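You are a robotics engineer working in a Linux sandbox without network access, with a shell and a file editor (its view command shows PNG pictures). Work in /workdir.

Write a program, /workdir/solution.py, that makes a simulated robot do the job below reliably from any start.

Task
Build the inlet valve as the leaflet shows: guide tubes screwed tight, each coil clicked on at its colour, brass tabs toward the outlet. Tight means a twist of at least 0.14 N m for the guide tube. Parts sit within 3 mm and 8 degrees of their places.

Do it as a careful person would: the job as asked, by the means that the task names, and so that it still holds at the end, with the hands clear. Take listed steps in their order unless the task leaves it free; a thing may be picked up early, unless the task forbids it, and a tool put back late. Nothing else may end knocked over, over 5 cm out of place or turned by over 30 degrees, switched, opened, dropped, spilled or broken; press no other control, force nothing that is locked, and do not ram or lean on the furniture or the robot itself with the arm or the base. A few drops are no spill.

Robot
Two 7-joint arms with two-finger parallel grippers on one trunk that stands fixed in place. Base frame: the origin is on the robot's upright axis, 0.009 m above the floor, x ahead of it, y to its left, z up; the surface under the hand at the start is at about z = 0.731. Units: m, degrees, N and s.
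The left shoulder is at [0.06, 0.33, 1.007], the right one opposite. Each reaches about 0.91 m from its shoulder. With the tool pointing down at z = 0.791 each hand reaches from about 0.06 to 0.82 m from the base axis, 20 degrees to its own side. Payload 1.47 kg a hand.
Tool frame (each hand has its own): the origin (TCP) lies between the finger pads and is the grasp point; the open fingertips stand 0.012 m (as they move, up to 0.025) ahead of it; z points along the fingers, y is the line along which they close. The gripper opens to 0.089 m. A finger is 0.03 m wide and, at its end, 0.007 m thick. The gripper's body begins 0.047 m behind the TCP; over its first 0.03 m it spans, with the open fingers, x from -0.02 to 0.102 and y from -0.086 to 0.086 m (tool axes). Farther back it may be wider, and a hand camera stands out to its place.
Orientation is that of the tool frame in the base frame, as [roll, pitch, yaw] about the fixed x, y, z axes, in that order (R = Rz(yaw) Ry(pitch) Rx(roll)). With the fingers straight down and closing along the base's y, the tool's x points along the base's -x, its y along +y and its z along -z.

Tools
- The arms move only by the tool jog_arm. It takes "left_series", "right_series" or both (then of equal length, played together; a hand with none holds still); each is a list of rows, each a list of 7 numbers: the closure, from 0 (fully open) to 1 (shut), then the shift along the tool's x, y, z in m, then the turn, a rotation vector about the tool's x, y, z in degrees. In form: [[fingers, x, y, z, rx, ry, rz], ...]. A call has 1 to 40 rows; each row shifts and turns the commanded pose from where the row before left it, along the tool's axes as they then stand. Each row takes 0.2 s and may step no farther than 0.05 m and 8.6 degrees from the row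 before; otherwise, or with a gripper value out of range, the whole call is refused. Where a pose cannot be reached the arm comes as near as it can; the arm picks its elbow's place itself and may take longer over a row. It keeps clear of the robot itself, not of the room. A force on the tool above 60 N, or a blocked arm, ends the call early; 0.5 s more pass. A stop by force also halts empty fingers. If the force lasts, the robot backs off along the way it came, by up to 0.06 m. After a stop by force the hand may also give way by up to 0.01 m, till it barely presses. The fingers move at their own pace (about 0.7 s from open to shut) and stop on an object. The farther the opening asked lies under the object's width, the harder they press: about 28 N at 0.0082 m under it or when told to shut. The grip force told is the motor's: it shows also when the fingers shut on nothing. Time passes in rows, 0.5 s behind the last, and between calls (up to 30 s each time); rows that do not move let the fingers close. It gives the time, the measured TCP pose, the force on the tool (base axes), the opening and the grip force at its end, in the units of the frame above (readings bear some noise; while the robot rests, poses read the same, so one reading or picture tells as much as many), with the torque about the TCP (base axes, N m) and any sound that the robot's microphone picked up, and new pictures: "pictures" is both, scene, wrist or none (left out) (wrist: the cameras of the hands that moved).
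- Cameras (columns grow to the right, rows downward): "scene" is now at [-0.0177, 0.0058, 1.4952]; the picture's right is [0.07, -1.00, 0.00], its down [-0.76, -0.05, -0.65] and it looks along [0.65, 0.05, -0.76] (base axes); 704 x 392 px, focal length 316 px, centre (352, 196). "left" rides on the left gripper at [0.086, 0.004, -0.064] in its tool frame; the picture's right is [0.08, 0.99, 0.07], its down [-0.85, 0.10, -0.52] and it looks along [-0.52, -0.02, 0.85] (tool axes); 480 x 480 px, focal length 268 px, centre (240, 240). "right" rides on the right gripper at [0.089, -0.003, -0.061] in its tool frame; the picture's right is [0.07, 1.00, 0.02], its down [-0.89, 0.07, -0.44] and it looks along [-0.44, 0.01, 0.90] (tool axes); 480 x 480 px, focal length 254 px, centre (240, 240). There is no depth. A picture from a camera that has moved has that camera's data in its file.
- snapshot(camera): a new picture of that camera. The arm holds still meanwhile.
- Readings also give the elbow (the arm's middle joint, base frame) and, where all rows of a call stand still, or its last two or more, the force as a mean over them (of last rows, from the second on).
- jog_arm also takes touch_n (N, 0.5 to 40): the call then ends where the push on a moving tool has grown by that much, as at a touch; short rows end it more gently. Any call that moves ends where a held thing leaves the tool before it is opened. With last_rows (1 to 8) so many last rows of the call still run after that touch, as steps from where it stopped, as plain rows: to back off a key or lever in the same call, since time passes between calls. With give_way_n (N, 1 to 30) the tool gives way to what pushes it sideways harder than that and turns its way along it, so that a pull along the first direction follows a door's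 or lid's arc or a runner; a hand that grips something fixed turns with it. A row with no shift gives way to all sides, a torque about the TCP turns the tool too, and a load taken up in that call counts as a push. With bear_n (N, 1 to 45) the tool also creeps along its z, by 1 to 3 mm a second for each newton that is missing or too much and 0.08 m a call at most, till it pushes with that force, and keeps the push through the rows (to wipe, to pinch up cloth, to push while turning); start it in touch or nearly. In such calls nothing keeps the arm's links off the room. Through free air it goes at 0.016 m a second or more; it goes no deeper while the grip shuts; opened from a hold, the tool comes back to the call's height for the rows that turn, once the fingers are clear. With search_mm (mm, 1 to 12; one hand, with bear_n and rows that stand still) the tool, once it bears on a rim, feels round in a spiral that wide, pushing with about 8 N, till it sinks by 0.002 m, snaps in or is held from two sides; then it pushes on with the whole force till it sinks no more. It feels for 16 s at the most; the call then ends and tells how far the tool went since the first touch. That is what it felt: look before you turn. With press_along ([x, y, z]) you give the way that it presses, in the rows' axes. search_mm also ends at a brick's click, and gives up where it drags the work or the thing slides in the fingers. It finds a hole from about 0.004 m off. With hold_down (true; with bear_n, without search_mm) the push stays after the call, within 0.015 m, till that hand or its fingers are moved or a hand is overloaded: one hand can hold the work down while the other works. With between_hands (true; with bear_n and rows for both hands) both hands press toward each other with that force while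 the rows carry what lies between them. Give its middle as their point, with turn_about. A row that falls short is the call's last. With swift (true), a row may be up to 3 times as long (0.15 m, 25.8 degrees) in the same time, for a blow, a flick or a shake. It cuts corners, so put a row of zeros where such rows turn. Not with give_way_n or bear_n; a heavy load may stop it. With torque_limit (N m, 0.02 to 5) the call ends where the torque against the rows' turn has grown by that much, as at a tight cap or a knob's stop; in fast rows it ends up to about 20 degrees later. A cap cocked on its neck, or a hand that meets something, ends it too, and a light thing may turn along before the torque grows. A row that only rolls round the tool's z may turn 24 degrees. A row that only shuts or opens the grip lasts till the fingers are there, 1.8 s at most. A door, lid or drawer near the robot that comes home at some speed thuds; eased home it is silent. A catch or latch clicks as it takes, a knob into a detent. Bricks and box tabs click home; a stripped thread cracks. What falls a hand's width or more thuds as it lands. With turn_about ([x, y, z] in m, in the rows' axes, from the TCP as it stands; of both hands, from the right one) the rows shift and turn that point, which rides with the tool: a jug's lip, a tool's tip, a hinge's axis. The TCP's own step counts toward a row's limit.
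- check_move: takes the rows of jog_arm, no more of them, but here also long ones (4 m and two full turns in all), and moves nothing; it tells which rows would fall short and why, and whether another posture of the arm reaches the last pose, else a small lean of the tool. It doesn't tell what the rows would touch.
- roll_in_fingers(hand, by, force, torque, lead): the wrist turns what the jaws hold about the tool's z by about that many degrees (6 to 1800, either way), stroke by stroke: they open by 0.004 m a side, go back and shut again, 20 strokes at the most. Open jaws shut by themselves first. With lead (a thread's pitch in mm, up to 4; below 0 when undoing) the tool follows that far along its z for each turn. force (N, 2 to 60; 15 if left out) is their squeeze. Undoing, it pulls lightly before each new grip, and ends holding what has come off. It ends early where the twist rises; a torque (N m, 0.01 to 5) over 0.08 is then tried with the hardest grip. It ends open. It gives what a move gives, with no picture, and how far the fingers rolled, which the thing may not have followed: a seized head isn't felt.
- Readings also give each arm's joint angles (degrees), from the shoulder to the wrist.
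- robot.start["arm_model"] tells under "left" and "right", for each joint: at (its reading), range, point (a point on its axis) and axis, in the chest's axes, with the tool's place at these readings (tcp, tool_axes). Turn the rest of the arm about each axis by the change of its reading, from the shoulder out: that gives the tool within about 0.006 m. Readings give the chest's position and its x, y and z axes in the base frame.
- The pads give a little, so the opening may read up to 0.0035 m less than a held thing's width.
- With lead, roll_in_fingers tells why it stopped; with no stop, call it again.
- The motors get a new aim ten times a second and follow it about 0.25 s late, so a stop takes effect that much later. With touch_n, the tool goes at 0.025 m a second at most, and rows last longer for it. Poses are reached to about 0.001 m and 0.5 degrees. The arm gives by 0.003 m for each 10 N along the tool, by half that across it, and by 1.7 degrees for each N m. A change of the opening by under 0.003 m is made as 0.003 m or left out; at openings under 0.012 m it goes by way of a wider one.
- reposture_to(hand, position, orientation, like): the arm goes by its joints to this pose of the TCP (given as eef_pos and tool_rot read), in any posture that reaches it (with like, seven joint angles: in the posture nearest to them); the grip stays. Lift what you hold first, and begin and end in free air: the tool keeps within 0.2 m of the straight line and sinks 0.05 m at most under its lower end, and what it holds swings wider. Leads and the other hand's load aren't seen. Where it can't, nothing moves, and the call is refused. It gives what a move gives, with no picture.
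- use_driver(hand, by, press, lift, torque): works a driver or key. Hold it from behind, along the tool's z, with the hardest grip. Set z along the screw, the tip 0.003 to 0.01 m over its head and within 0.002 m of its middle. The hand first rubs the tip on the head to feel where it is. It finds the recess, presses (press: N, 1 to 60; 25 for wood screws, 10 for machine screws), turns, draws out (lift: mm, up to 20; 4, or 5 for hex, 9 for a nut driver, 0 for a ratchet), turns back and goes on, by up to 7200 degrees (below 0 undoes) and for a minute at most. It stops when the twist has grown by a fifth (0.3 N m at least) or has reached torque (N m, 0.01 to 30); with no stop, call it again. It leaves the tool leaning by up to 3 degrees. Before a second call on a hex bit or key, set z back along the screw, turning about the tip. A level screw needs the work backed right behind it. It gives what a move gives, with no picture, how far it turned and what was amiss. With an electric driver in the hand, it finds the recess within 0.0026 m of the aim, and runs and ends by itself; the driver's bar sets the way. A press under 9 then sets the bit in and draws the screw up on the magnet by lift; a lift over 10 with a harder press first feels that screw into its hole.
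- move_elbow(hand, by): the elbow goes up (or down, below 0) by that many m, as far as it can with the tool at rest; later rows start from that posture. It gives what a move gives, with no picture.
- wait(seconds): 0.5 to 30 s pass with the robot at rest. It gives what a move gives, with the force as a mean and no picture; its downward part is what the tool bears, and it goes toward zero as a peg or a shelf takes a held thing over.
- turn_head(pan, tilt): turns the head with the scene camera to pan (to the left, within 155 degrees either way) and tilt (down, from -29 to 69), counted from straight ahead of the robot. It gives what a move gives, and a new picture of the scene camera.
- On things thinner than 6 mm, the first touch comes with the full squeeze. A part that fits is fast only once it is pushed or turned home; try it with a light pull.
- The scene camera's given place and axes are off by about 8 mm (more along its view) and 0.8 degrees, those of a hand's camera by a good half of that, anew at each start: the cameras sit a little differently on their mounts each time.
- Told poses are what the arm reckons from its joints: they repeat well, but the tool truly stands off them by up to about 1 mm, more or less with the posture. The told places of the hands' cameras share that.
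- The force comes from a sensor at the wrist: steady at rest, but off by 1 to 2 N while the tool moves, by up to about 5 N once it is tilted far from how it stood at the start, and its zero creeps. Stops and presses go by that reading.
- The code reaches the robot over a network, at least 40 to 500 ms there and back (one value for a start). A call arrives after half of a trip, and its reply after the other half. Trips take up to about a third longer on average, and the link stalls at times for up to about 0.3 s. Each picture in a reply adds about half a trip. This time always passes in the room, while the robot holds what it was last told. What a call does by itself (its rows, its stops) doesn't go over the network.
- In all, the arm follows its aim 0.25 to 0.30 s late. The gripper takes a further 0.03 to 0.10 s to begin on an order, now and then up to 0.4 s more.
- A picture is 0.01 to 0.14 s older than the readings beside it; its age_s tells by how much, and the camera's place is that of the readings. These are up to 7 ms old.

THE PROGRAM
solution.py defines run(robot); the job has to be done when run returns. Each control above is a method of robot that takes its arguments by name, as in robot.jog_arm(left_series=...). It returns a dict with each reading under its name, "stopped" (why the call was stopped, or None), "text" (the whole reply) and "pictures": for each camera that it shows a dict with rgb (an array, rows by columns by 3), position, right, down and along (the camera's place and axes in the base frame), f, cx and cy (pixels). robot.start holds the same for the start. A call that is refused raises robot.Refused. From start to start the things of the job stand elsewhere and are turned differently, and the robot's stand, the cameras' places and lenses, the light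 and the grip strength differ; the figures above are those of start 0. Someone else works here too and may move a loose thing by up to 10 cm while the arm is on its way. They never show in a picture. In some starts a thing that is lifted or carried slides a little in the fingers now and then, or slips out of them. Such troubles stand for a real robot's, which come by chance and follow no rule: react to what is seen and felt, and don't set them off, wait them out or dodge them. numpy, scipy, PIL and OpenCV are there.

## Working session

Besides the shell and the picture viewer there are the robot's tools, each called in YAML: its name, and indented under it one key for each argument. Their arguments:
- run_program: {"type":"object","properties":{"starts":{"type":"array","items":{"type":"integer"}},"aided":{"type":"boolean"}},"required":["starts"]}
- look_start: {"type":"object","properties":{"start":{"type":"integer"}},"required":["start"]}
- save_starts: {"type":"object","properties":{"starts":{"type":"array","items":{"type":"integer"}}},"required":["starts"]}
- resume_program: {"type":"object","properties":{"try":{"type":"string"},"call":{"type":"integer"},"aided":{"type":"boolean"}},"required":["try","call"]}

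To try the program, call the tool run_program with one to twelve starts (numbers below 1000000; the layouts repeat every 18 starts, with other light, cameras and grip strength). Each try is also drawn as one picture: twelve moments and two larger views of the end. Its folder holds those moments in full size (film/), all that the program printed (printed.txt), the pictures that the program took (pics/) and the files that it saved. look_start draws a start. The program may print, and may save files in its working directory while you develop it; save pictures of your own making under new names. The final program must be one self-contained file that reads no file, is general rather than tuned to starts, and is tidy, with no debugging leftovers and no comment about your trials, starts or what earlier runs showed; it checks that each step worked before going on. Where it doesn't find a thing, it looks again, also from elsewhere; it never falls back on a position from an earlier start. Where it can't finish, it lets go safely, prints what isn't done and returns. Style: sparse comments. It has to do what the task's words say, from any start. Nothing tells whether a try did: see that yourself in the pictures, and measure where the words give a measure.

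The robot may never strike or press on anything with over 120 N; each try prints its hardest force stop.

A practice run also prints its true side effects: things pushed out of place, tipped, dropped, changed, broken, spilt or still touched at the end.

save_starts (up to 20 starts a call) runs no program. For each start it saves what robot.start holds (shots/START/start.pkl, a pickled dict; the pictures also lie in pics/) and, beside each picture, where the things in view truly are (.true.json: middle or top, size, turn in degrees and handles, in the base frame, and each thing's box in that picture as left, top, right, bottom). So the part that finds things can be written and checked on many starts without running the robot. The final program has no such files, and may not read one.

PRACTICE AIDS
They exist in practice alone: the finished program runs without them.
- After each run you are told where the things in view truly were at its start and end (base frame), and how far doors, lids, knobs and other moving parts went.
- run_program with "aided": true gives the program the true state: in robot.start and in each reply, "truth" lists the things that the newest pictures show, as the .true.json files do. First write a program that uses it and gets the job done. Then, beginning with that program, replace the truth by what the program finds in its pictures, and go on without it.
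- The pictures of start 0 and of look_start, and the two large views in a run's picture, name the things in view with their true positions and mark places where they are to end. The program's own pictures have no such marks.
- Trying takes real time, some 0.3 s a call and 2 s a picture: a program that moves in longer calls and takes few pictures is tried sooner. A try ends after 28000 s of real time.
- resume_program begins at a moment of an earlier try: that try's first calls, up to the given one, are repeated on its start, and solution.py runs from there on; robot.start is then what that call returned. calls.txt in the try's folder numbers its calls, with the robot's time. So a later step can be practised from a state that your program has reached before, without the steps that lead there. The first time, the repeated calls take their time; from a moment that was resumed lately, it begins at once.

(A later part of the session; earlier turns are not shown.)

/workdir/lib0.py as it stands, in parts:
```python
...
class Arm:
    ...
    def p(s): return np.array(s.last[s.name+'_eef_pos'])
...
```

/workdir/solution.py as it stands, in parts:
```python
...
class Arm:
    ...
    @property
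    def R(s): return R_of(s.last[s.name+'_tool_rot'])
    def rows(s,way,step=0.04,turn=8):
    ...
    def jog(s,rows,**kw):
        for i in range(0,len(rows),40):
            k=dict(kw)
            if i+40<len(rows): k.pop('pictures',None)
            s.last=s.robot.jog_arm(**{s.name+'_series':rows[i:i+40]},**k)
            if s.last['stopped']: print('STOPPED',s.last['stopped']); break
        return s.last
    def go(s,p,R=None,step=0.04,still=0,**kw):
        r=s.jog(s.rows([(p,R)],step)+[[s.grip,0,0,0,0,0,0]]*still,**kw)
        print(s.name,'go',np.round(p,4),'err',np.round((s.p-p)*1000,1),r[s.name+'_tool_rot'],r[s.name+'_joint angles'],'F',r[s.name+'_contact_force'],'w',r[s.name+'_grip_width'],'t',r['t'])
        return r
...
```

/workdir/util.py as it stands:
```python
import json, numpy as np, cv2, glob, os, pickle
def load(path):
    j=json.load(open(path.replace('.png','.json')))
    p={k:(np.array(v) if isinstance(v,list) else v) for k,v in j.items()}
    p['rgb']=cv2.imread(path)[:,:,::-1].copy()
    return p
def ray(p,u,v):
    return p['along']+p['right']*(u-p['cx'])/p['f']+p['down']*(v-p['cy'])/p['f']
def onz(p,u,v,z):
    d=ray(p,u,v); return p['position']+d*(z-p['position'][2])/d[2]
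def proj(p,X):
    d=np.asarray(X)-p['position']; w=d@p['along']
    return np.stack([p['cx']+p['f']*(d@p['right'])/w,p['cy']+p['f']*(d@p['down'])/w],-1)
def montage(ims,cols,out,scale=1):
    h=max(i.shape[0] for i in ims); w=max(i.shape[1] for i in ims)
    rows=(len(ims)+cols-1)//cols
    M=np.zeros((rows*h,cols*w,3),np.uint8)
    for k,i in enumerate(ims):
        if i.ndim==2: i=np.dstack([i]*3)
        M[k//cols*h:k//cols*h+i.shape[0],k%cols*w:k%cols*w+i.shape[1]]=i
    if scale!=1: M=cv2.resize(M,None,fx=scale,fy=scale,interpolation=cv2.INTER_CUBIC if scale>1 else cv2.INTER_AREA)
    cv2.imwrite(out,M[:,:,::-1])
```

```bash
cd /workdir; cat > summ.py <<'E'
import json,pickle,glob,sys,os
import numpy as np, cv2
def things(s):
    out=[]
    for c in ('scene','left','right'):
        for th in json.load(open(f'shots/{s}/pics/000_{c}.true.json'))['things']:
            if not any(o['name']==th['name'] and o['centre']==th['centre'] for o in out): out.append(th)
    return out
if __name__=='__main__':
  for s in map(int,sys.argv[1:]):
    d=pickle.load(open(f'shots/{s}/start.pkl','rb'))
    print('---',s,d['left_eef_pos'],d['right_eef_pos'],d['head pan, tilt'])
    for th in things(s):
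        print('  ',th['name'],th['centre'],th['size'][0],th['yaw'],th['tilt'],th['foot_top_z'][0])
E
python3 summ.py 3 21 39 57
```

```text
--- 3 [0.3886, 0.0506, 1.0581] [0.422, -0.3275, 1.0306] [-6.2, 46.0]
   inlet valve body [0.682, -0.101, 0.764] 0.17 -96.0 0 0.741
   diaphragm [0.668, 0.244, 0.754] 0.026 121.0 0 0.745
   plunger [0.638, 0.202, 0.759] 0.009 -70.0 0 0.745
   filter screen [0.658, 0.127, 0.757] 0.019 153.0 0 0.745
   diaphragm [0.623, -0.329, 0.754] 0.026 -64.0 0 0.745
   plunger [0.646, -0.419, 0.759] 0.009 28.0 0 0.745
   filter screen [0.666, -0.461, 0.757] 0.019 172.0 0 0.745
   guide tube [0.73, 0.253, 0.773] 0.046 79.0 0 0.745
   red coil [0.737, -0.398, 0.76] 0.032 -51.0 0 0.745
   guide tube [0.667, -0.288, 0.773] 0.046 56.0 0 0.745
   blue coil [0.746, 0.171, 0.76] 0.032 -157.0 0 0.745
   beige parts tray [0.678, -0.368, 0.748] 0.2 -49.0 0 0.741
--- 21 [0.3898, 0.0404, 1.0464] [0.4115, -0.3407, 1.0607] [-1.1, 46.3]
   inlet valve body [0.682, -0.101, 0.764] 0.17 -96.0 0 0.741
   diaphragm [0.668, 0.244, 0.754] 0.026 121.0 0 0.745
   plunger [0.638, 0.202, 0.759] 0.009 -70.0 0 0.745
   filter screen [0.658, 0.127, 0.757] 0.019 153.0 0 0.745
   diaphragm [0.623, -0.329, 0.754] 0.026 -64.0 0 0.745
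   plunger [0.646, -0.419, 0.759] 0.009 28.0 0 0.745
   filter screen [0.666, -0.461, 0.757] 0.019 172.0 0 0.745
   guide tube [0.73, 0.253, 0.773] 0.046 79.0 0 0.745
   red coil [0.737, -0.398, 0.76] 0.032 -51.0 0 0.745
   guide tube [0.667, -0.288, 0.773] 0.046 56.0 0 0.745
   blue coil [0.746, 0.171, 0.76] 0.032 -157.0 0 0.745
   beige parts tray [0.678, -0.368, 0.748] 0.2 -49.0 0 0.741
--- 39 [0.4033, 0.536, 1.089] [0.3564, -0.296, 1.0949] [-14.3, 37.7]
   inlet valve body [0.682, -0.1, 0.764] 0.17 -96.0 0 0.741
   diaphragm [0.668, 0.244, 0.754] 0.026 121.0 0 0.745
   plunger [0.638, 0.202, 0.759] 0.009 -70.0 0 0.745
   filter screen [0.658, 0.127, 0.757] 0.019 153.0 0 0.745
   diaphragm [0.623, -0.329, 0.754] 0.026 -64.0 0 0.745
   plunger [0.646, -0.419, 0.759] 0.009 28.0 0 0.745
   filter screen [0.666, -0.46, 0.757] 0.019 172.0 0 0.745
   guide tube [0.73, 0.253, 0.773] 0.046 79.0 0 0.745
   red coil [0.737, -0.398, 0.76] 0.032 -51.0 0 0.745
   guide tube [0.667, -0.287, 0.773] 0.046 56.0 0 0.745
   blue coil [0.746, 0.171, 0.76] 0.032 -157.0 0 0.745
--- 57 [0.4604, 0.0495, 0.9987] [0.4374, -0.3487, 0.9852] [-6.3, 46.6]
   inlet valve body [0.682, -0.101, 0.764] 0.17 -96.0 0 0.741
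   diaphragm [0.668, 0.244, 0.754] 0.026 121.0 0 0.745
   plunger [0.638, 0.202, 0.759] 0.009 -70.0 0 0.745
   filter screen [0.658, 0.127, 0.757] 0.019 153.0 0 0.745
   diaphragm [0.623, -0.329, 0.754] 0.026 -64.0 0 0.745
   plunger [0.646, -0.419, 0.759] 0.009 28.0 0 0.745
   filter screen [0.666, -0.461, 0.757] 0.019 172.0 0 0.745
   guide tube [0.73, 0.253, 0.773] 0.046 79.0 0 0.745
   red coil [0.737, -0.398, 0.76] 0.032 -51.0 0 0.745
   guide tube [0.667, -0.288, 0.773] 0.046 56.0 0 0.745
   blue coil [0.746, 0.171, 0.76] 0.032 -157.0 0 0.745
   beige parts tray [0.678, -0.368, 0.748] 0.2 -49.0 0 0.741
   white parts tray [0.704, 0.202, 0.748] 0.2 -97.0 0 0.741
```

```bash
cd /workdir; cat >> util.py <<'E'
def rect(p,c,yaw,half,res,z):
    n=int(2*half/res); g=(np.arange(n)-n/2+0.5)*res
    X,Y=np.meshgrid(g,-g); a=np.radians(yaw)
    P=np.stack([c[0]+X*np.cos(a)-Y*np.sin(a),c[1]+X*np.sin(a)+Y*np.cos(a),0*X+z],-1)
    uv=(proj(p,P)-0.5).astype(np.float32)
    return cv2.remap(p['rgb'],uv[...,0],uv[...,1],cv2.INTER_CUBIC)
def grid(im,half,res,step=0.01):
    im=im.copy(); n=im.shape[0]
    for k in range(-int(half/step),int(half/step)+1):
        q=int(n/2+k*step/res)
        if 0<=q<n:
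            col=(255,255,0) if k==0 else (0,255,255)
            im[q,::4]=col; im[::4,q]=col
    return im
def crop(p,X,r=40,z=6,gain=1):
    u,v=proj(p,X); M=np.array([[-z,0,z*(u+r)],[0,-z,z*(v+r)]],float)
    return np.clip(cv2.warpAffine(p['rgb'],M,(2*r*z,2*r*z),flags=cv2.INTER_CUBIC)*float(gain),0,255).astype(np.uint8)
E
python3 -c "
from util import *
fs=sorted(glob.glob('runs/003_start5/pics/*right.png'))
P=[load(f) for f in fs]
s=1.023
ims=[grid(rect(P[k],[0.636,0.025],-107,0.095*s,0.0003*s,0.734+z*s),0.095,0.0003) for k in (9,10) for z in (0.006,0.036,0.047)]
montage(ims,3,'pics/a.png')
ims=[]
for X,ks in [([0.587,-0.186,0.748],(15,16,17,20)),([0.58,-0.234,0.752],(15,16,17,19)),([0.604,-0.299,0.75],(14,15,17,19))]:
    ims+=[crop(P[k],X,40,6,1.4) for k in ks]
ims+=[crop(P[k],[0.663,-0.173,0.767],80,3,1.6) for k in (16,20)]+[crop(P[k],[0.658,-0.299,0.753],60,4,1.6) for k in (17,19)]
montage(ims,4,'pics/b.png')
"
```

```text
(no output)
```

View /workdir/pics/a.png

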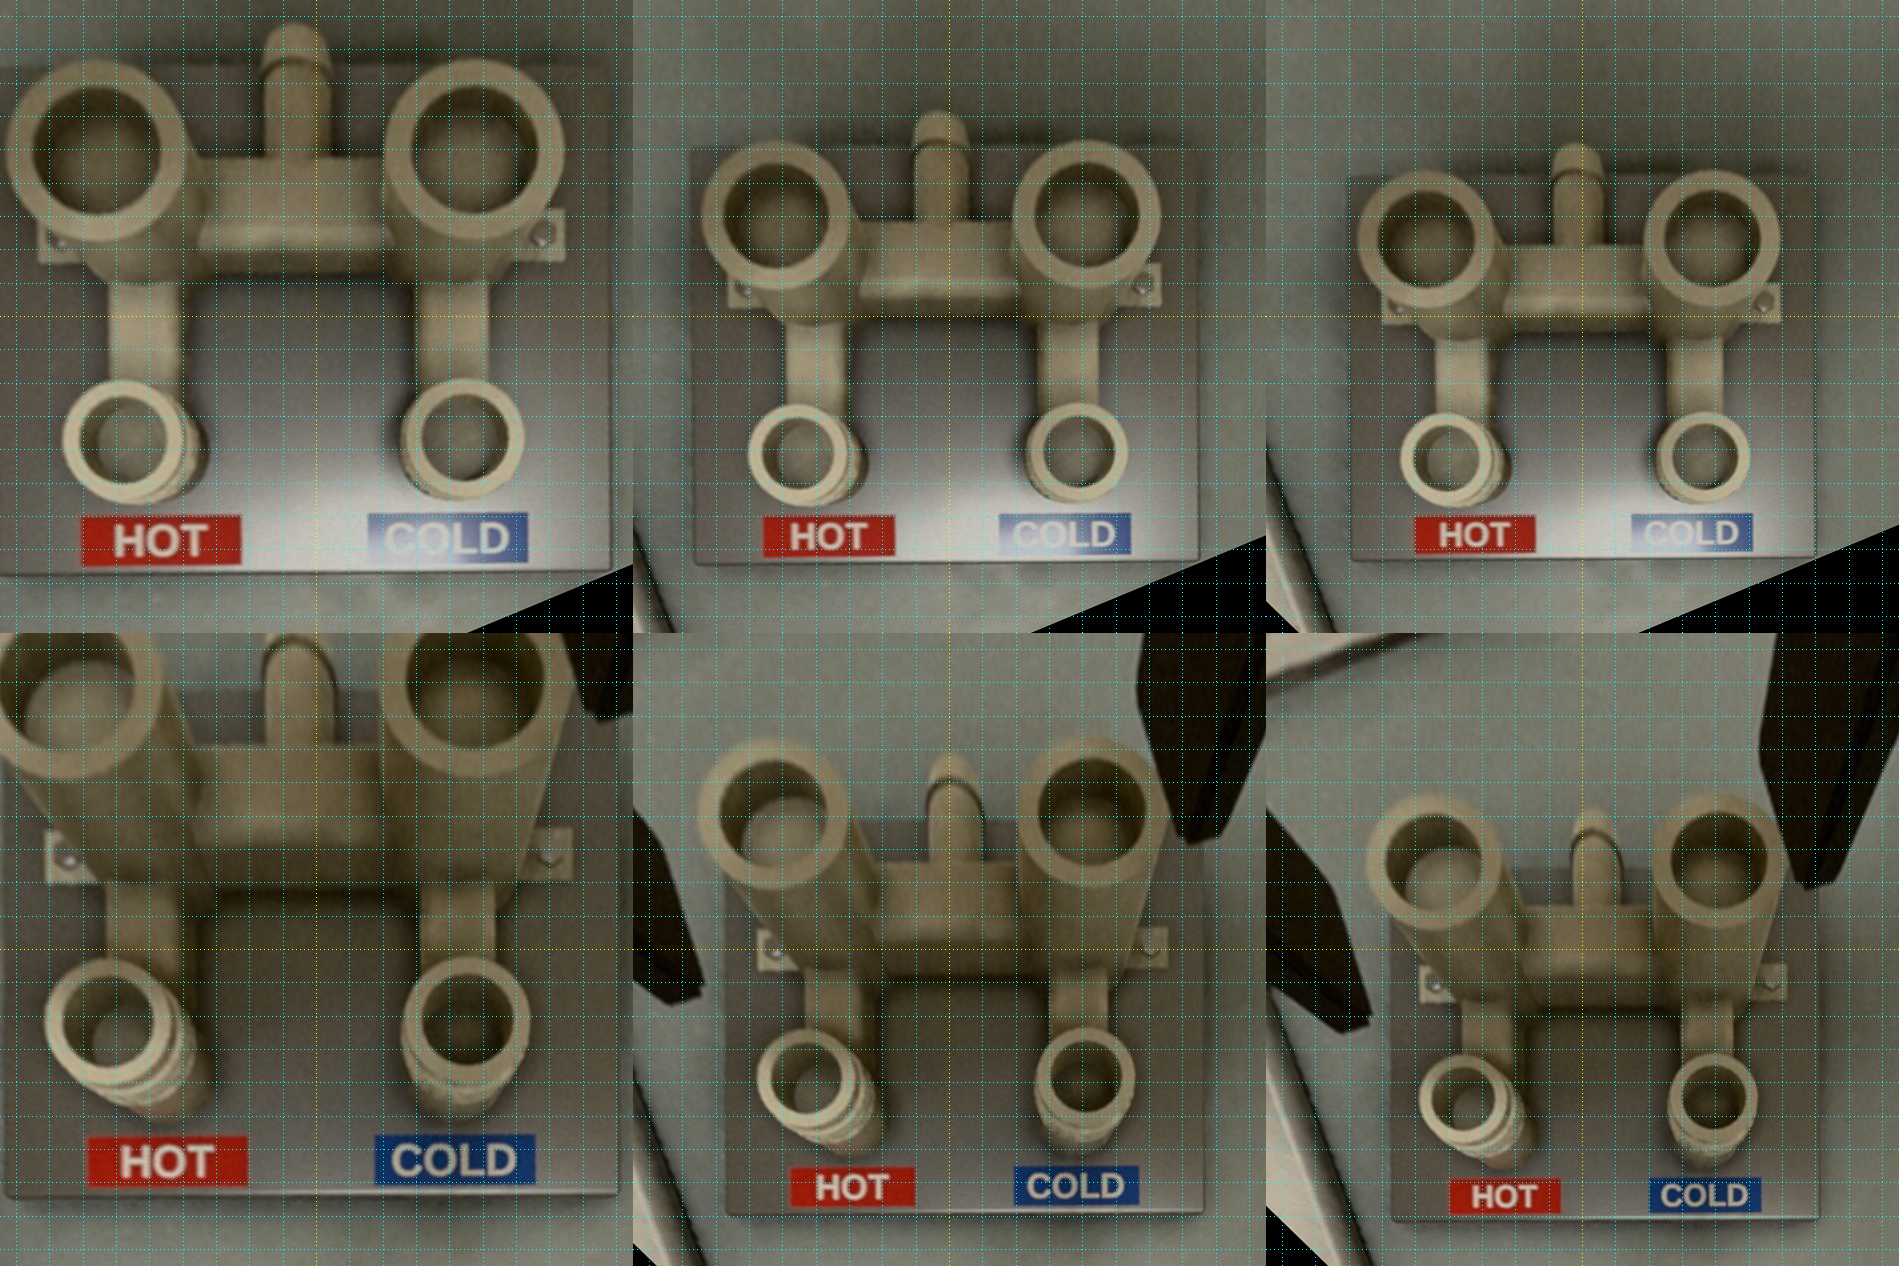

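View /workdir/pics/b.png

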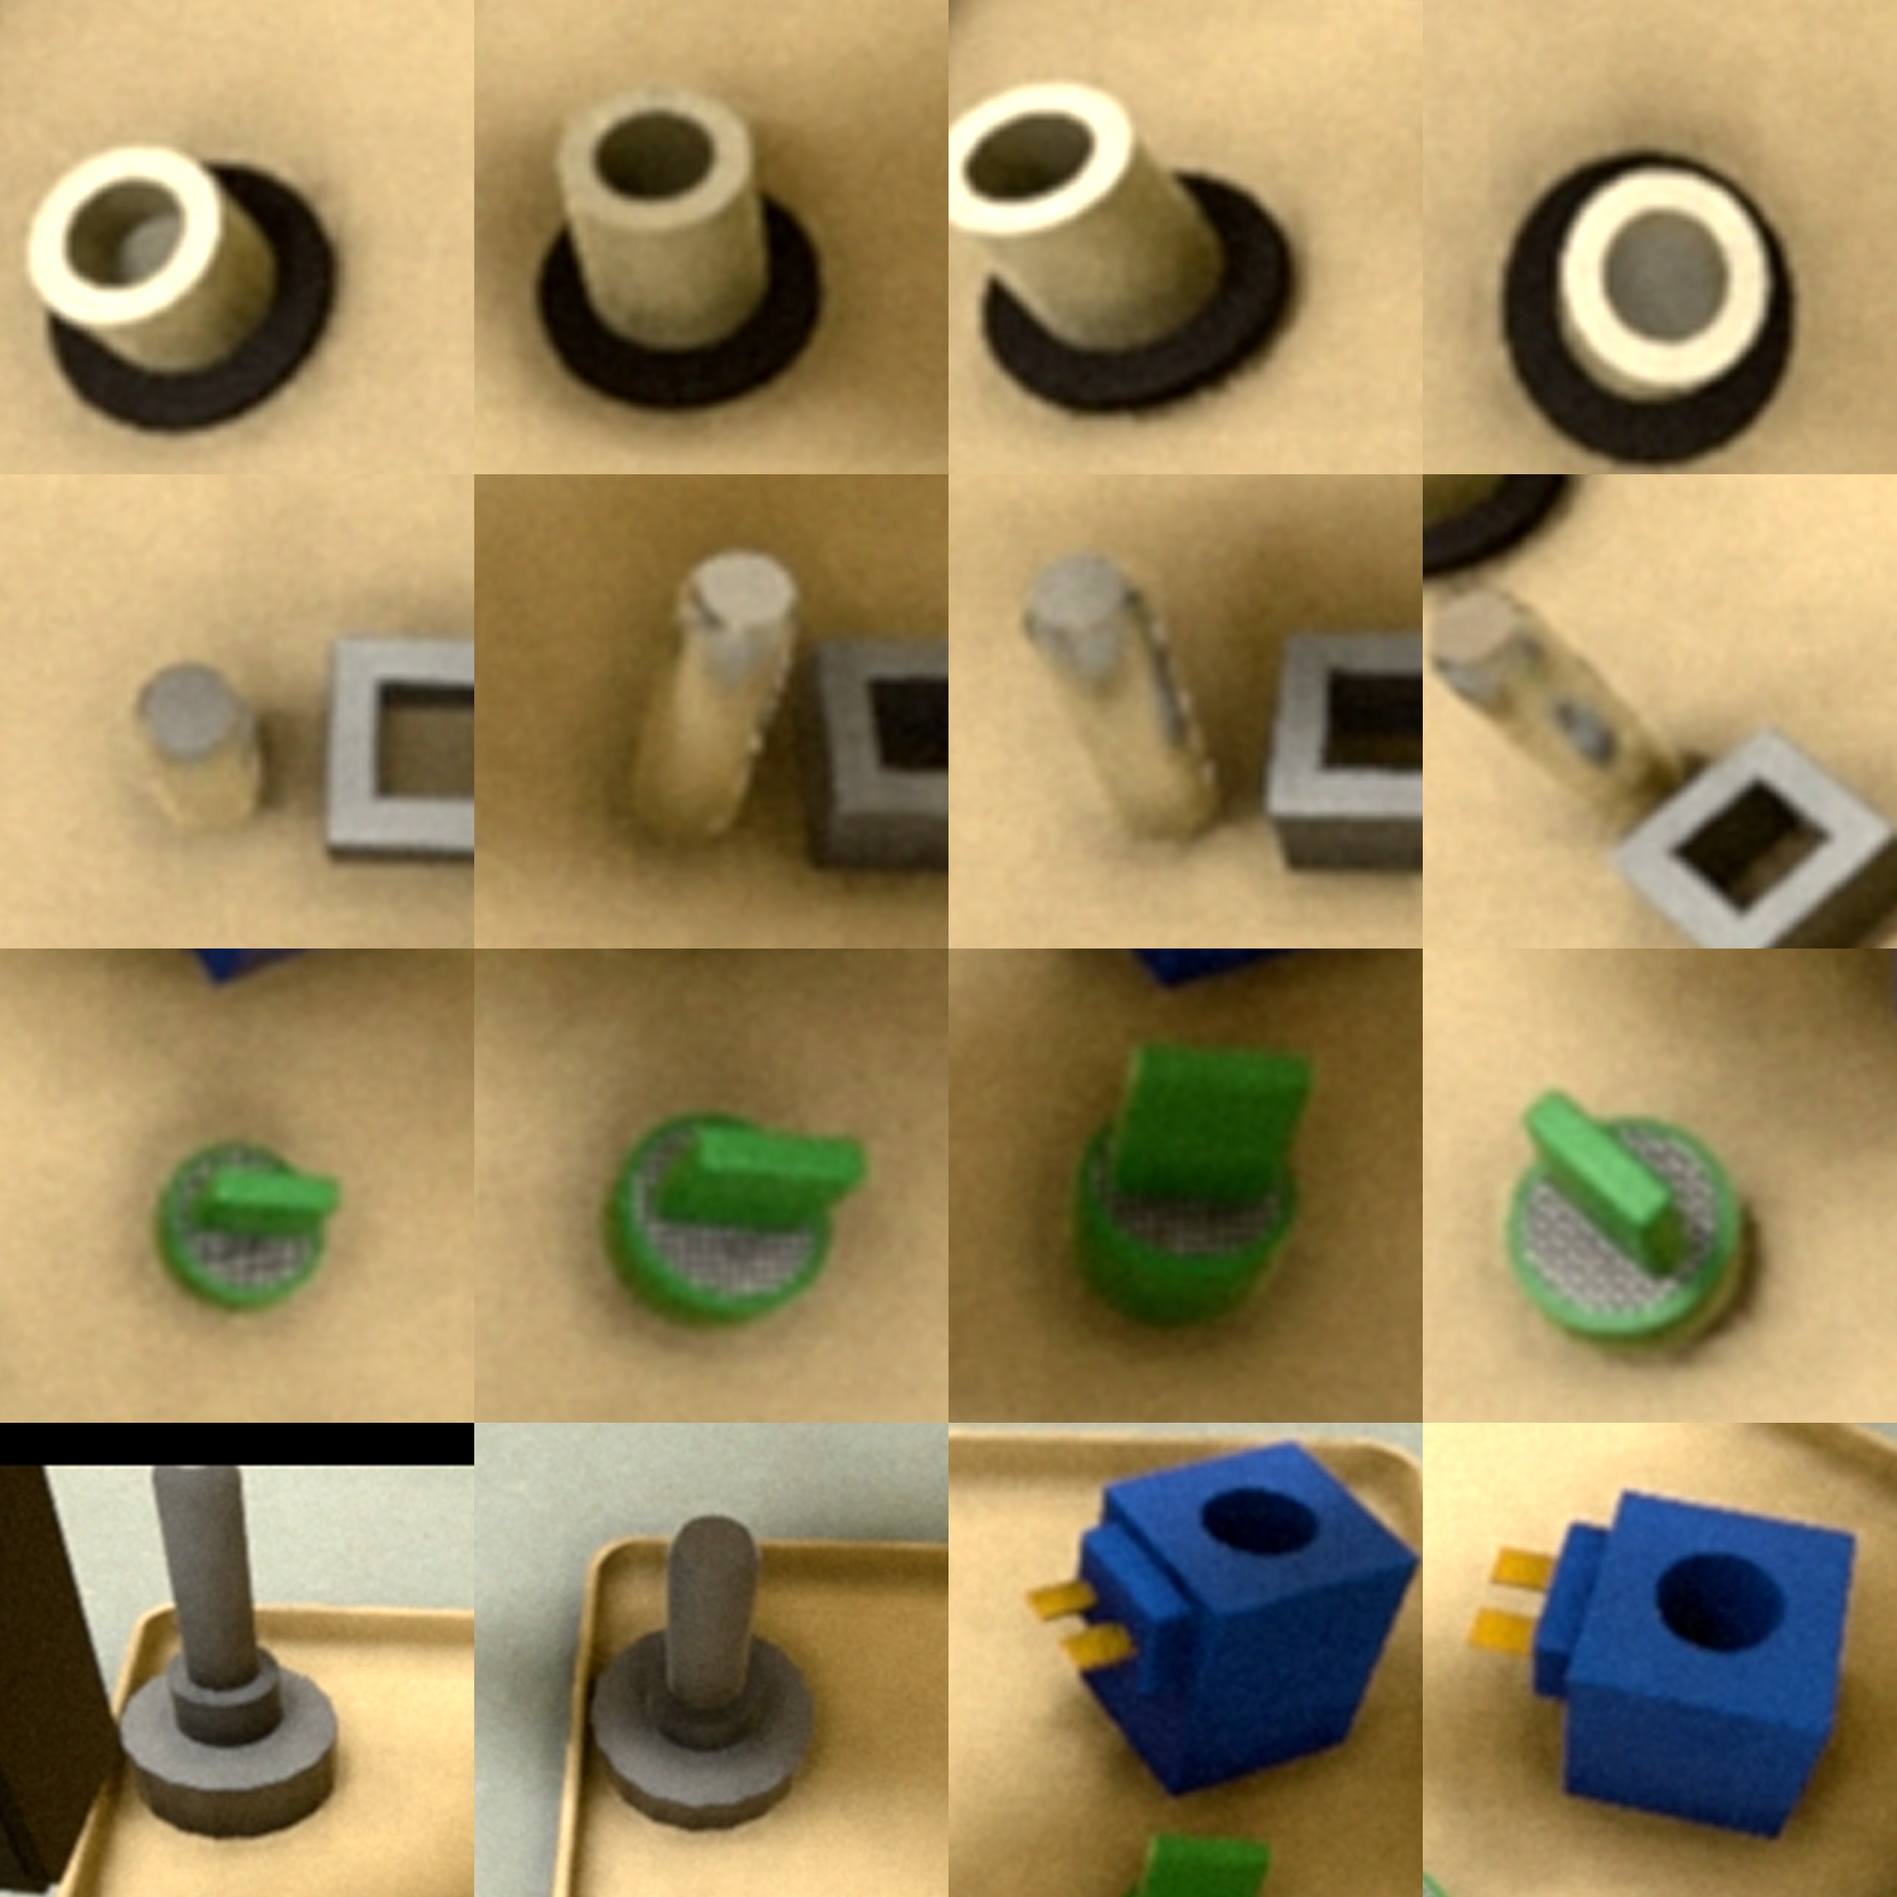

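```bash
cd /workdir; cat > lib1.py <<'E'
import numpy as np, cv2, pickle
from scipy.spatial.transform import Rotation as Rot
UP=np.array([0,0,1.])
def rotvec(v): return Rot.from_rotvec(v,degrees=True).as_matrix()
def wrap(a,period=360): return (a+period/2)%period-period/2
def attitude(psi,lean=(0,0,0)):
    return rotvec(np.array(lean,float))@rotvec(UP*psi)@np.diag([1.,-1,-1])
class Arm:
    def __init__(s,robot,name):
        s.robot=robot; s.name=name; s.last=robot.start; s.grip=0.0
        s.side=1 if name=='left' else -1
        s.sh=np.array([0.06,0.33*s.side,1.007])
    @property
    def p(s): return np.array(s.last[s.name+'_eef_pos'])
    @property
    def R(s): return Rot.from_euler('xyz',s.last[s.name+'_tool_rot'],degrees=True).as_matrix()
    def az(s,p): return np.degrees(np.arctan2(p[1]-s.sh[1],p[0]-s.sh[0]))
    def angles(s):
        R=s.R; ax=np.cross(-UP,R[:,2]); n=np.linalg.norm(ax)
        lean=ax/max(n,1e-9)*np.degrees(np.arctan2(n,-R[2,2]))
        x=rotvec(-lean)@R[:,0]; psi=np.degrees(np.arctan2(x[1],x[0]))
        guess=s.az(s.p)+s.side*s.last[s.name+'_joint angles'][6]
        return guess+wrap(psi-guess),lean
    def stretch(s,p,R):
        z=R[:,2]; d=p-0.247*z-s.sh; a=d@z
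        return np.hypot(a,np.linalg.norm(d-a*z)-0.076)
    def rows(s,p1,psi1,lean1=(0,0,0),step=0.04,n=1):
        p0,R=s.p,s.R; psi0,lean0=s.angles(); p1=np.array(p1,float); lean1=np.array(lean1,float)
        n=int(max(n,np.ceil(np.linalg.norm(p1-p0)/step),np.ceil((abs(psi1-psi0)+np.linalg.norm(lean1-lean0))/8.3)))
        out=[]
        for i in range(1,n+1):
            R1=attitude(psi0+(psi1-psi0)*i/n,lean0+(lean1-lean0)*i/n)
            out.append([s.grip,*(R.T@(p1-p0)/n).tolist(),*Rot.from_matrix(R.T@R1).as_rotvec(degrees=True).tolist()]); R=R1
        return out
    def jog(s,rows,**kw):
        for i in range(0,len(rows),40):
            k=dict(kw)
            if i+40<len(rows): k.pop('pictures',None)
            s.last=s.robot.jog_arm(**{s.name+'_series':rows[i:i+40]},**k)
            if s.last['stopped']: print('STOPPED',s.last['stopped']); break
        return s.last
    def report(s,p,R):
        r=s.last
        print(s.name,np.round(p,4),'err',np.round((s.p-p)*1000,1),np.round(Rot.from_matrix(s.R@R.T).as_rotvec(degrees=True),1),r[s.name+'_joint angles'],'F',r[s.name+'_contact_force'],'w',r[s.name+'_grip_width'],'t',r['t'],[l for l in r['text'].split('\n')[17:] if not l.startswith(('chest','head'))])
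    def go(s,p,psi,lean=(0,0,0),step=0.04,still=0,**kw):
        r=s.jog(s.rows(p,psi,lean,step)+[[s.grip,0,0,0,0,0,0]]*still,**kw)
        s.report(np.array(p),attitude(psi,lean))
        return r
    def aim(s,T,rel,h,ahead=0,tilt=0):
        T=np.array(T,float); az=s.az(T); ax=rotvec(UP*az)@[0,-1,0]
        for t in np.arange(tilt,50,2):
            R=attitude(az+rel,ax*t); p=T-R@[ahead,0,h]
            if s.stretch(p,R)<0.625: break
        return p,az+rel,ax*t
E
cat lib1.py > solution.py; cat >> solution.py <<'E'
def run(robot):
    arms=[Arm(robot,'left'),Arm(robot,'right')]
    log=[]; truth=[]
    def keep(tag,a,r):
        for th in r['truth']:
            if not any(o['name']==th['name'] and np.linalg.norm(np.subtract(o['centre'],th['centre']))<0.003 for o in truth): truth.append(th)
        log.append(dict(tag=tag,hand=a and a.name,reply=r))
    for a in arms:
        p=[0.33,0.48*a.side,0.98]
        a.go(p,a.az(p)+np.clip(a.angles()[0]-a.az(p),-130,130))
    keep('scene',None,robot.turn_head(pan=0,tilt=50))
    V=[t for t in truth if t['name']=='inlet valve body'][0]
    for a in arms:
        T=np.array(V['centre'])
        sg=np.sign(a.angles()[0]-a.az(a.p))
        for rel,h,tilt,g in [(130,0.16,0,0),(130,0.10,0,0),(60,0.09,0,0.3),(0,0.09,25,0),(-60,0.09,0,0.6),(-130,0.09,0,0.0)]:
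            a.grip=g
            keep('valve',a,a.go(*a.aim(T,rel*sg,h,0.01,tilt),still=3,pictures='wrist'))
        mine=[t for t in truth if (t['centre'][1]-T[1])*a.side>0.05 and t['size'][0]<0.1]
        C=np.mean([t['centre'] for t in mine],0)
        for rel,h in [(-130,0.15),(-45,0.13),(45,0.13),(130,0.13)]:
            keep('tray',a,a.go(*a.aim(C,rel*sg,h,0.0),still=3,pictures='wrist'))
        k=1
        for t in mine:
            if t['name'] in('plunger','guide tube','red coil','blue coil'):
                for rel in (130,50)[::k]:
                    P=np.array(t['centre']); P[2]=t['foot_top_z'][0]
                    keep(t['name'],a,a.go(*a.aim(P,rel*sg,0.085,0.0),still=3,pictures='wrist'))
                k=-k
        p=np.array([0.45,0.3*a.side,0.9]); psi=a.az(p)+sg*90
        for g in (0.3,0.6,0.9,1.0):
            a.grip=g; keep('finger',a,a.go(p,psi,still=4,pictures='wrist'))
        a.grip=0
        for d in ([0,0,0],[0.0005,0,0],[0.001,0,0],[0.001,0.0005,0],[0,0,0],[0,0,0],[0,0,-0.005],[0,0,-0.01],[0,0,-0.02],[0,0,0]):
            a.go(p+d,psi,step=0.002)
        p=[0.33,0.48*a.side,0.98]; a.go(p,a.az(p)+sg*90)
    pickle.dump(dict(log=log,truth=truth),open('log.pkl','wb'))
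E
```

```text
(no output)
```

run_program:
  starts: [5,4]
  aided: true

```text
start 5: the program ran to its end; ended at 158 s after 65 calls; force stops 0; side effects: none; picture: runs/005_start5/film.png
truly, at the start (base frame, m): inlet valve body middle [0.636, 0.025, 0.758], turned -107.0 degrees; diaphragm middle [0.603, 0.295, 0.748], turned 166.0 degrees; plunger middle [0.581, 0.272, 0.752], turned -164.0 degrees; filter screen middle [0.578, 0.21, 0.75], turned -25.0 degrees; diaphragm middle [0.587, -0.186, 0.748], turned -33.0 degrees; plunger middle [0.58, -0.234, 0.752], turned -50.0 degrees; filter screen middle [0.604, -0.299, 0.75], turned 91.0 degrees; guide tube middle [0.677, 0.283, 0.767], turned 118.0 degrees; red coil middle [0.675, 0.195, 0.753], turned 62.0 degrees; guide tube middle [0.663, -0.173, 0.767], turned -121.0 degrees; blue coil middle [0.658, -0.299, 0.753], turned 29.0 degrees; beige parts tray middle [0.63, -0.25, 0.741], turned -86.0 degrees
truly, at the end (base frame, m): inlet valve body middle [0.636, 0.025, 0.758], turned -107.0 degrees; diaphragm middle [0.603, 0.295, 0.748], turned 166.0 degrees; plunger middle [0.581, 0.272, 0.752], turned -164.0 degrees; filter screen middle [0.578, 0.21, 0.75], turned -25.0 degrees; diaphragm middle [0.587, -0.186, 0.748], turned -33.0 degrees; filter screen middle [0.604, -0.299, 0.75], turned 91.0 degrees; guide tube middle [0.677, 0.283, 0.767], turned 118.0 degrees; red coil middle [0.675, 0.195, 0.753], turned 62.0 degrees; guide tube middle [0.663, -0.173, 0.767], turned -121.0 degrees; blue coil middle [0.658, -0.299, 0.753], turned 29.0 degrees; beige parts tray middle [0.63, -0.25, 0.741], turned -86.0 degrees
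 -82.1] F [-0.4, 0.1, -0.2] w 0.0888 t 145.0 ["right joints allow a turn about the tool's z of: [260.0, -130.0]", 'hardest press of base, trunk or arm so far: 46 N', 'stops so far: 1']
right [ 0.451  -0.2995  0.9   ] err [-0.4 -0.1 -0.1] [ 0.1 -0.1 -0.1] [45.5, -12.8, -40.2, 139.1, -10.4, 51.1, -81.7] F [-0.2, 0.2, -0.1] w 0.0888 t 146.0 ["right joints allow a turn about the tool's z of: [260.0, -130.0]", 'hardest press of base, trunk or arm so far: 46 N', 'stops so far: 1']
right [ 0.45 -0.3   0.9 ] err [ 0.7  0.4 -0.1] [ 0.2 -0.1 -0.1] [45.5, -12.8, -40.2, 139.1, -10.4, 51.1, -81.7] F [-0.1, 0.2, -0.3] w 0.0888 t 147.0 ["right joints allow a turn about the tool's z of: [260.0, -130.0]", 'hardest press of base, trunk or arm so far: 46 N', 'stops so far: 1']
right [ 0.45 -0.3   0.9 ] err [-0.5 -0.5 -0.1] [-0.3 -0.1  0.4] [45.4, -13.0, -39.9, 139.3, -11.1, 51.2, -81.7] F [-0.3, 0.1, 0.2] w 0.0888 t 148.0 ["right joints allow a turn about the tool's z of: [260.0, -130.0]", 'hardest press of base, trunk or arm so far: 46 N', 'stops so far: 1']
right [ 0.45  -0.3    0.895] err [0.1 0.8 0.4] [ 0.2 -0.1 -0.1] [45.5, -12.4, -40.3, 139.6, -10.2, 50.3, -81.9] F [-0.1, 0.1, -0.1] w 0.0888 t 149.4 ["right joints allow a turn about the tool's z of: [260.0, -130.0]", 'hardest press of base, trunk or arm so far: 46 N', 'stops so far: 1']
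right [ 0.45 -0.3   0.89] err [ 0.3 -0.3  0. ] [-0.3  0.5 -0.1] [45.6, -11.1, -40.5, 139.5, -9.8, 49.9, -82.2] F [-0.4, 0.2, -0.3] w 0.0888 t 150.8 ["right joints allow a turn about the tool's z of: [260.0, -130.0]", 'hardest press of base, trunk or arm so far: 46 N', 'stops so far: 1']
right [ 0.45 -0.3   0.88] err [ 0.4  0.  -0.3] [ 0.2 -0.1 -0.1] [45.7, -10.3, -41.0, 140.9, -8.9, 47.2, -83.0] F [-0.2, 0.0, -0.5] w 0.0888 t 152.8 ["right joints allow a turn about the tool's z of: [260.0, -130.0]", 'hardest press of base, trunk or arm so far: 46 N', 'stops so far: 1']
right [ 0.45 -0.3   0.9 ] err [-0.1 -0.1 -0.3] [-0.2 -0.1  0.2] [47.9, -13.5, -42.4, 139.2, -11.9, 51.3, -80.8] F [-0.6, 0.0, -0.5] w 0.0888 t 155.8 ["right joints allow a turn about the tool's z of: [260.0, -130.0]", 'hardest press of base, trunk or arm so far: 46 N', 'stops so far: 1']
right [ 0.33 -0.48  0.98] err [-0.2 -0.2 -0.5] [ 0.2 -0.   0.1] [18.2, -43.1, -38.3, 143.1, -25.8, 74.7, -65.5] F [-0.2, 0.2, -0.3] w 0.0888 t 157.9 ["right joints allow a turn about the tool's z of: [340.0, -160.0]", 'hardest press of base, trunk or arm so far: 46 N', 'stops so far: 1']

start 4: the program ran to its end; ended at 170 s after 65 calls; force stops 0; side effects: pressed on corridor with the arm or base; picture: runs/005_start4/film.png
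truly, at the start (base frame, m): inlet valve body middle [0.687, -0.02, 0.758], turned -105.0 degrees; diaphragm middle [0.696, 0.389, 0.748], turned 101.0 degrees; filter screen middle [0.648, 0.239, 0.75], turned 136.0 degrees; diaphragm middle [0.663, -0.244, 0.748], turned 160.0 degrees; plunger middle [0.654, -0.316, 0.752], turned 126.0 degrees; filter screen middle [0.665, -0.357, 0.75], turned -157.0 degrees; guide tube middle [0.78, 0.343, 0.767], turned 138.0 degrees; red coil middle [0.728, -0.349, 0.753], turned -43.0 degrees; guide tube middle [0.749, -0.256, 0.767], turned -140.0 degrees; blue coil middle [0.717, 0.252, 0.753], turned 55.0 degrees; beige parts tray middle [0.7, -0.317, 0.741], turned -91.0 degrees
truly, at the end (base frame, m): inlet valve body middle [0.687, -0.02, 0.758], turned -105.0 degrees; filter screen middle [0.648, 0.239, 0.75], turned 136.0 degrees; diaphragm middle [0.663, -0.244, 0.748], turned 160.0 degrees; plunger middle [0.654, -0.316, 0.752], turned 126.0 degrees; filter screen middle [0.665, -0.357, 0.75], turned -157.0 degrees; guide tube middle [0.78, 0.343, 0.767], turned 138.0 degrees; red coil middle [0.728, -0.349, 0.753], turned -43.0 degrees; guide tube middle [0.749, -0.256, 0.767], turned -140.0 degrees; blue coil middle [0.717, 0.252, 0.753], turned 55.0 degrees; beige parts tray middle [0.7, -0.317, 0.741], turned -91.0 degrees
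e commanded pose is now the measured one']
STOPPED stopped in row 12 (right hand): the arm was blocked (upper arm on something outside); the commanded pose is now the measured one
right [ 0.45 -0.3   0.89] err [-1.2 50.8  0.8] [-0.8  0.8  3.1] [109.3, -79.3, -72.1, 131.3, -69.7, 97.1, -34.1] F [0.4, 0.0, 0.1] w 0.0888 t 159.1 ["right joints allow a turn about the tool's z of: [250.0, -140.0]", 'the right upper arm leant on something, up to 63 N', 'hardest press of base, trunk or arm so far: 69 N', 'stops so far: 13', 'stopped in row 12 (right hand): the arm was blocked (upper arm on something outside); the commanded pose is now the measured one']
STOPPED stopped in row 12 (right hand): the arm was blocked (upper arm on something outside); the commanded pose is now the measured one
right [ 0.45 -0.3   0.88] err [-1.9 51.8  5.2] [-0.7  0.6  3. ] [108.7, -78.8, -73.1, 132.1, -70.1, 95.6, -34.1] F [0.2, -0.1, -0.1] w 0.0888 t 163.2 ["right joints allow a turn about the tool's z of: [250.0, -140.0]", 'the right upper arm leant on something, up to 70 N', 'hardest press of base, trunk or arm so far: 69 N', 'stops so far: 14', 'stopped in row 12 (right hand): the arm was blocked (upper arm on something outside); the commanded pose is now the measured one']
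STOPPED stopped in row 13 (right hand): the arm was blocked (upper arm on something outside); the commanded pose is now the measured one
right [ 0.45 -0.3   0.9 ] err [ -3.2  51.6 -10.7] [-0.5  0.7  3.3] [108.2, -77.7, -72.7, 132.1, -68.9, 94.9, -34.7] F [0.2, -0.1, -0.2] w 0.0888 t 167.7 ["right joints allow a turn about the tool's z of: [250.0, -140.0]", 'the right upper arm leant on something, up to 71 N', 'hardest press of base, trunk or arm so far: 71 N', 'stops so far: 15', 'stopped in row 13 (right hand): the arm was blocked (upper arm on something outside); the commanded pose is now the measured one']
STOPPED stopped in row 3 (right hand): the arm was blocked (upper arm on something outside); the commanded pose is now the measured one
right [ 0.33 -0.48  0.98] err [106.  233.1 -85.1] [-0.1  1.  35.1] [107.0, -76.9, -71.4, 133.5, -67.2, 94.8, -32.4] F [1.3, 1.1, -1.7] w 0.0888 t 169.8 ["right joints allow a turn about the tool's z of: [240.0, -150.0]", 'the right upper arm leant on something, up to 92 N', 'hardest press of base, trunk or arm so far: 84 N', 'stops so far: 16', 'stopped in row 3 (right hand): the arm was blocked (upper arm on something outside); the commanded pose is now the measured one']
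```

```bash
cd /workdir; ls runs runs/004*; cut -c1-230 runs/004*/printed.txt | head -45; df -h . | tail -1
```

```text
runs:
002_start5
003_start5
005_start4
005_start5
/dev/vda        252G  1.6G   80G   2% /ls: cannot access 'runs/004*': No such file or directory
cut: 'runs/004*/printed.txt': No such file or directory
```

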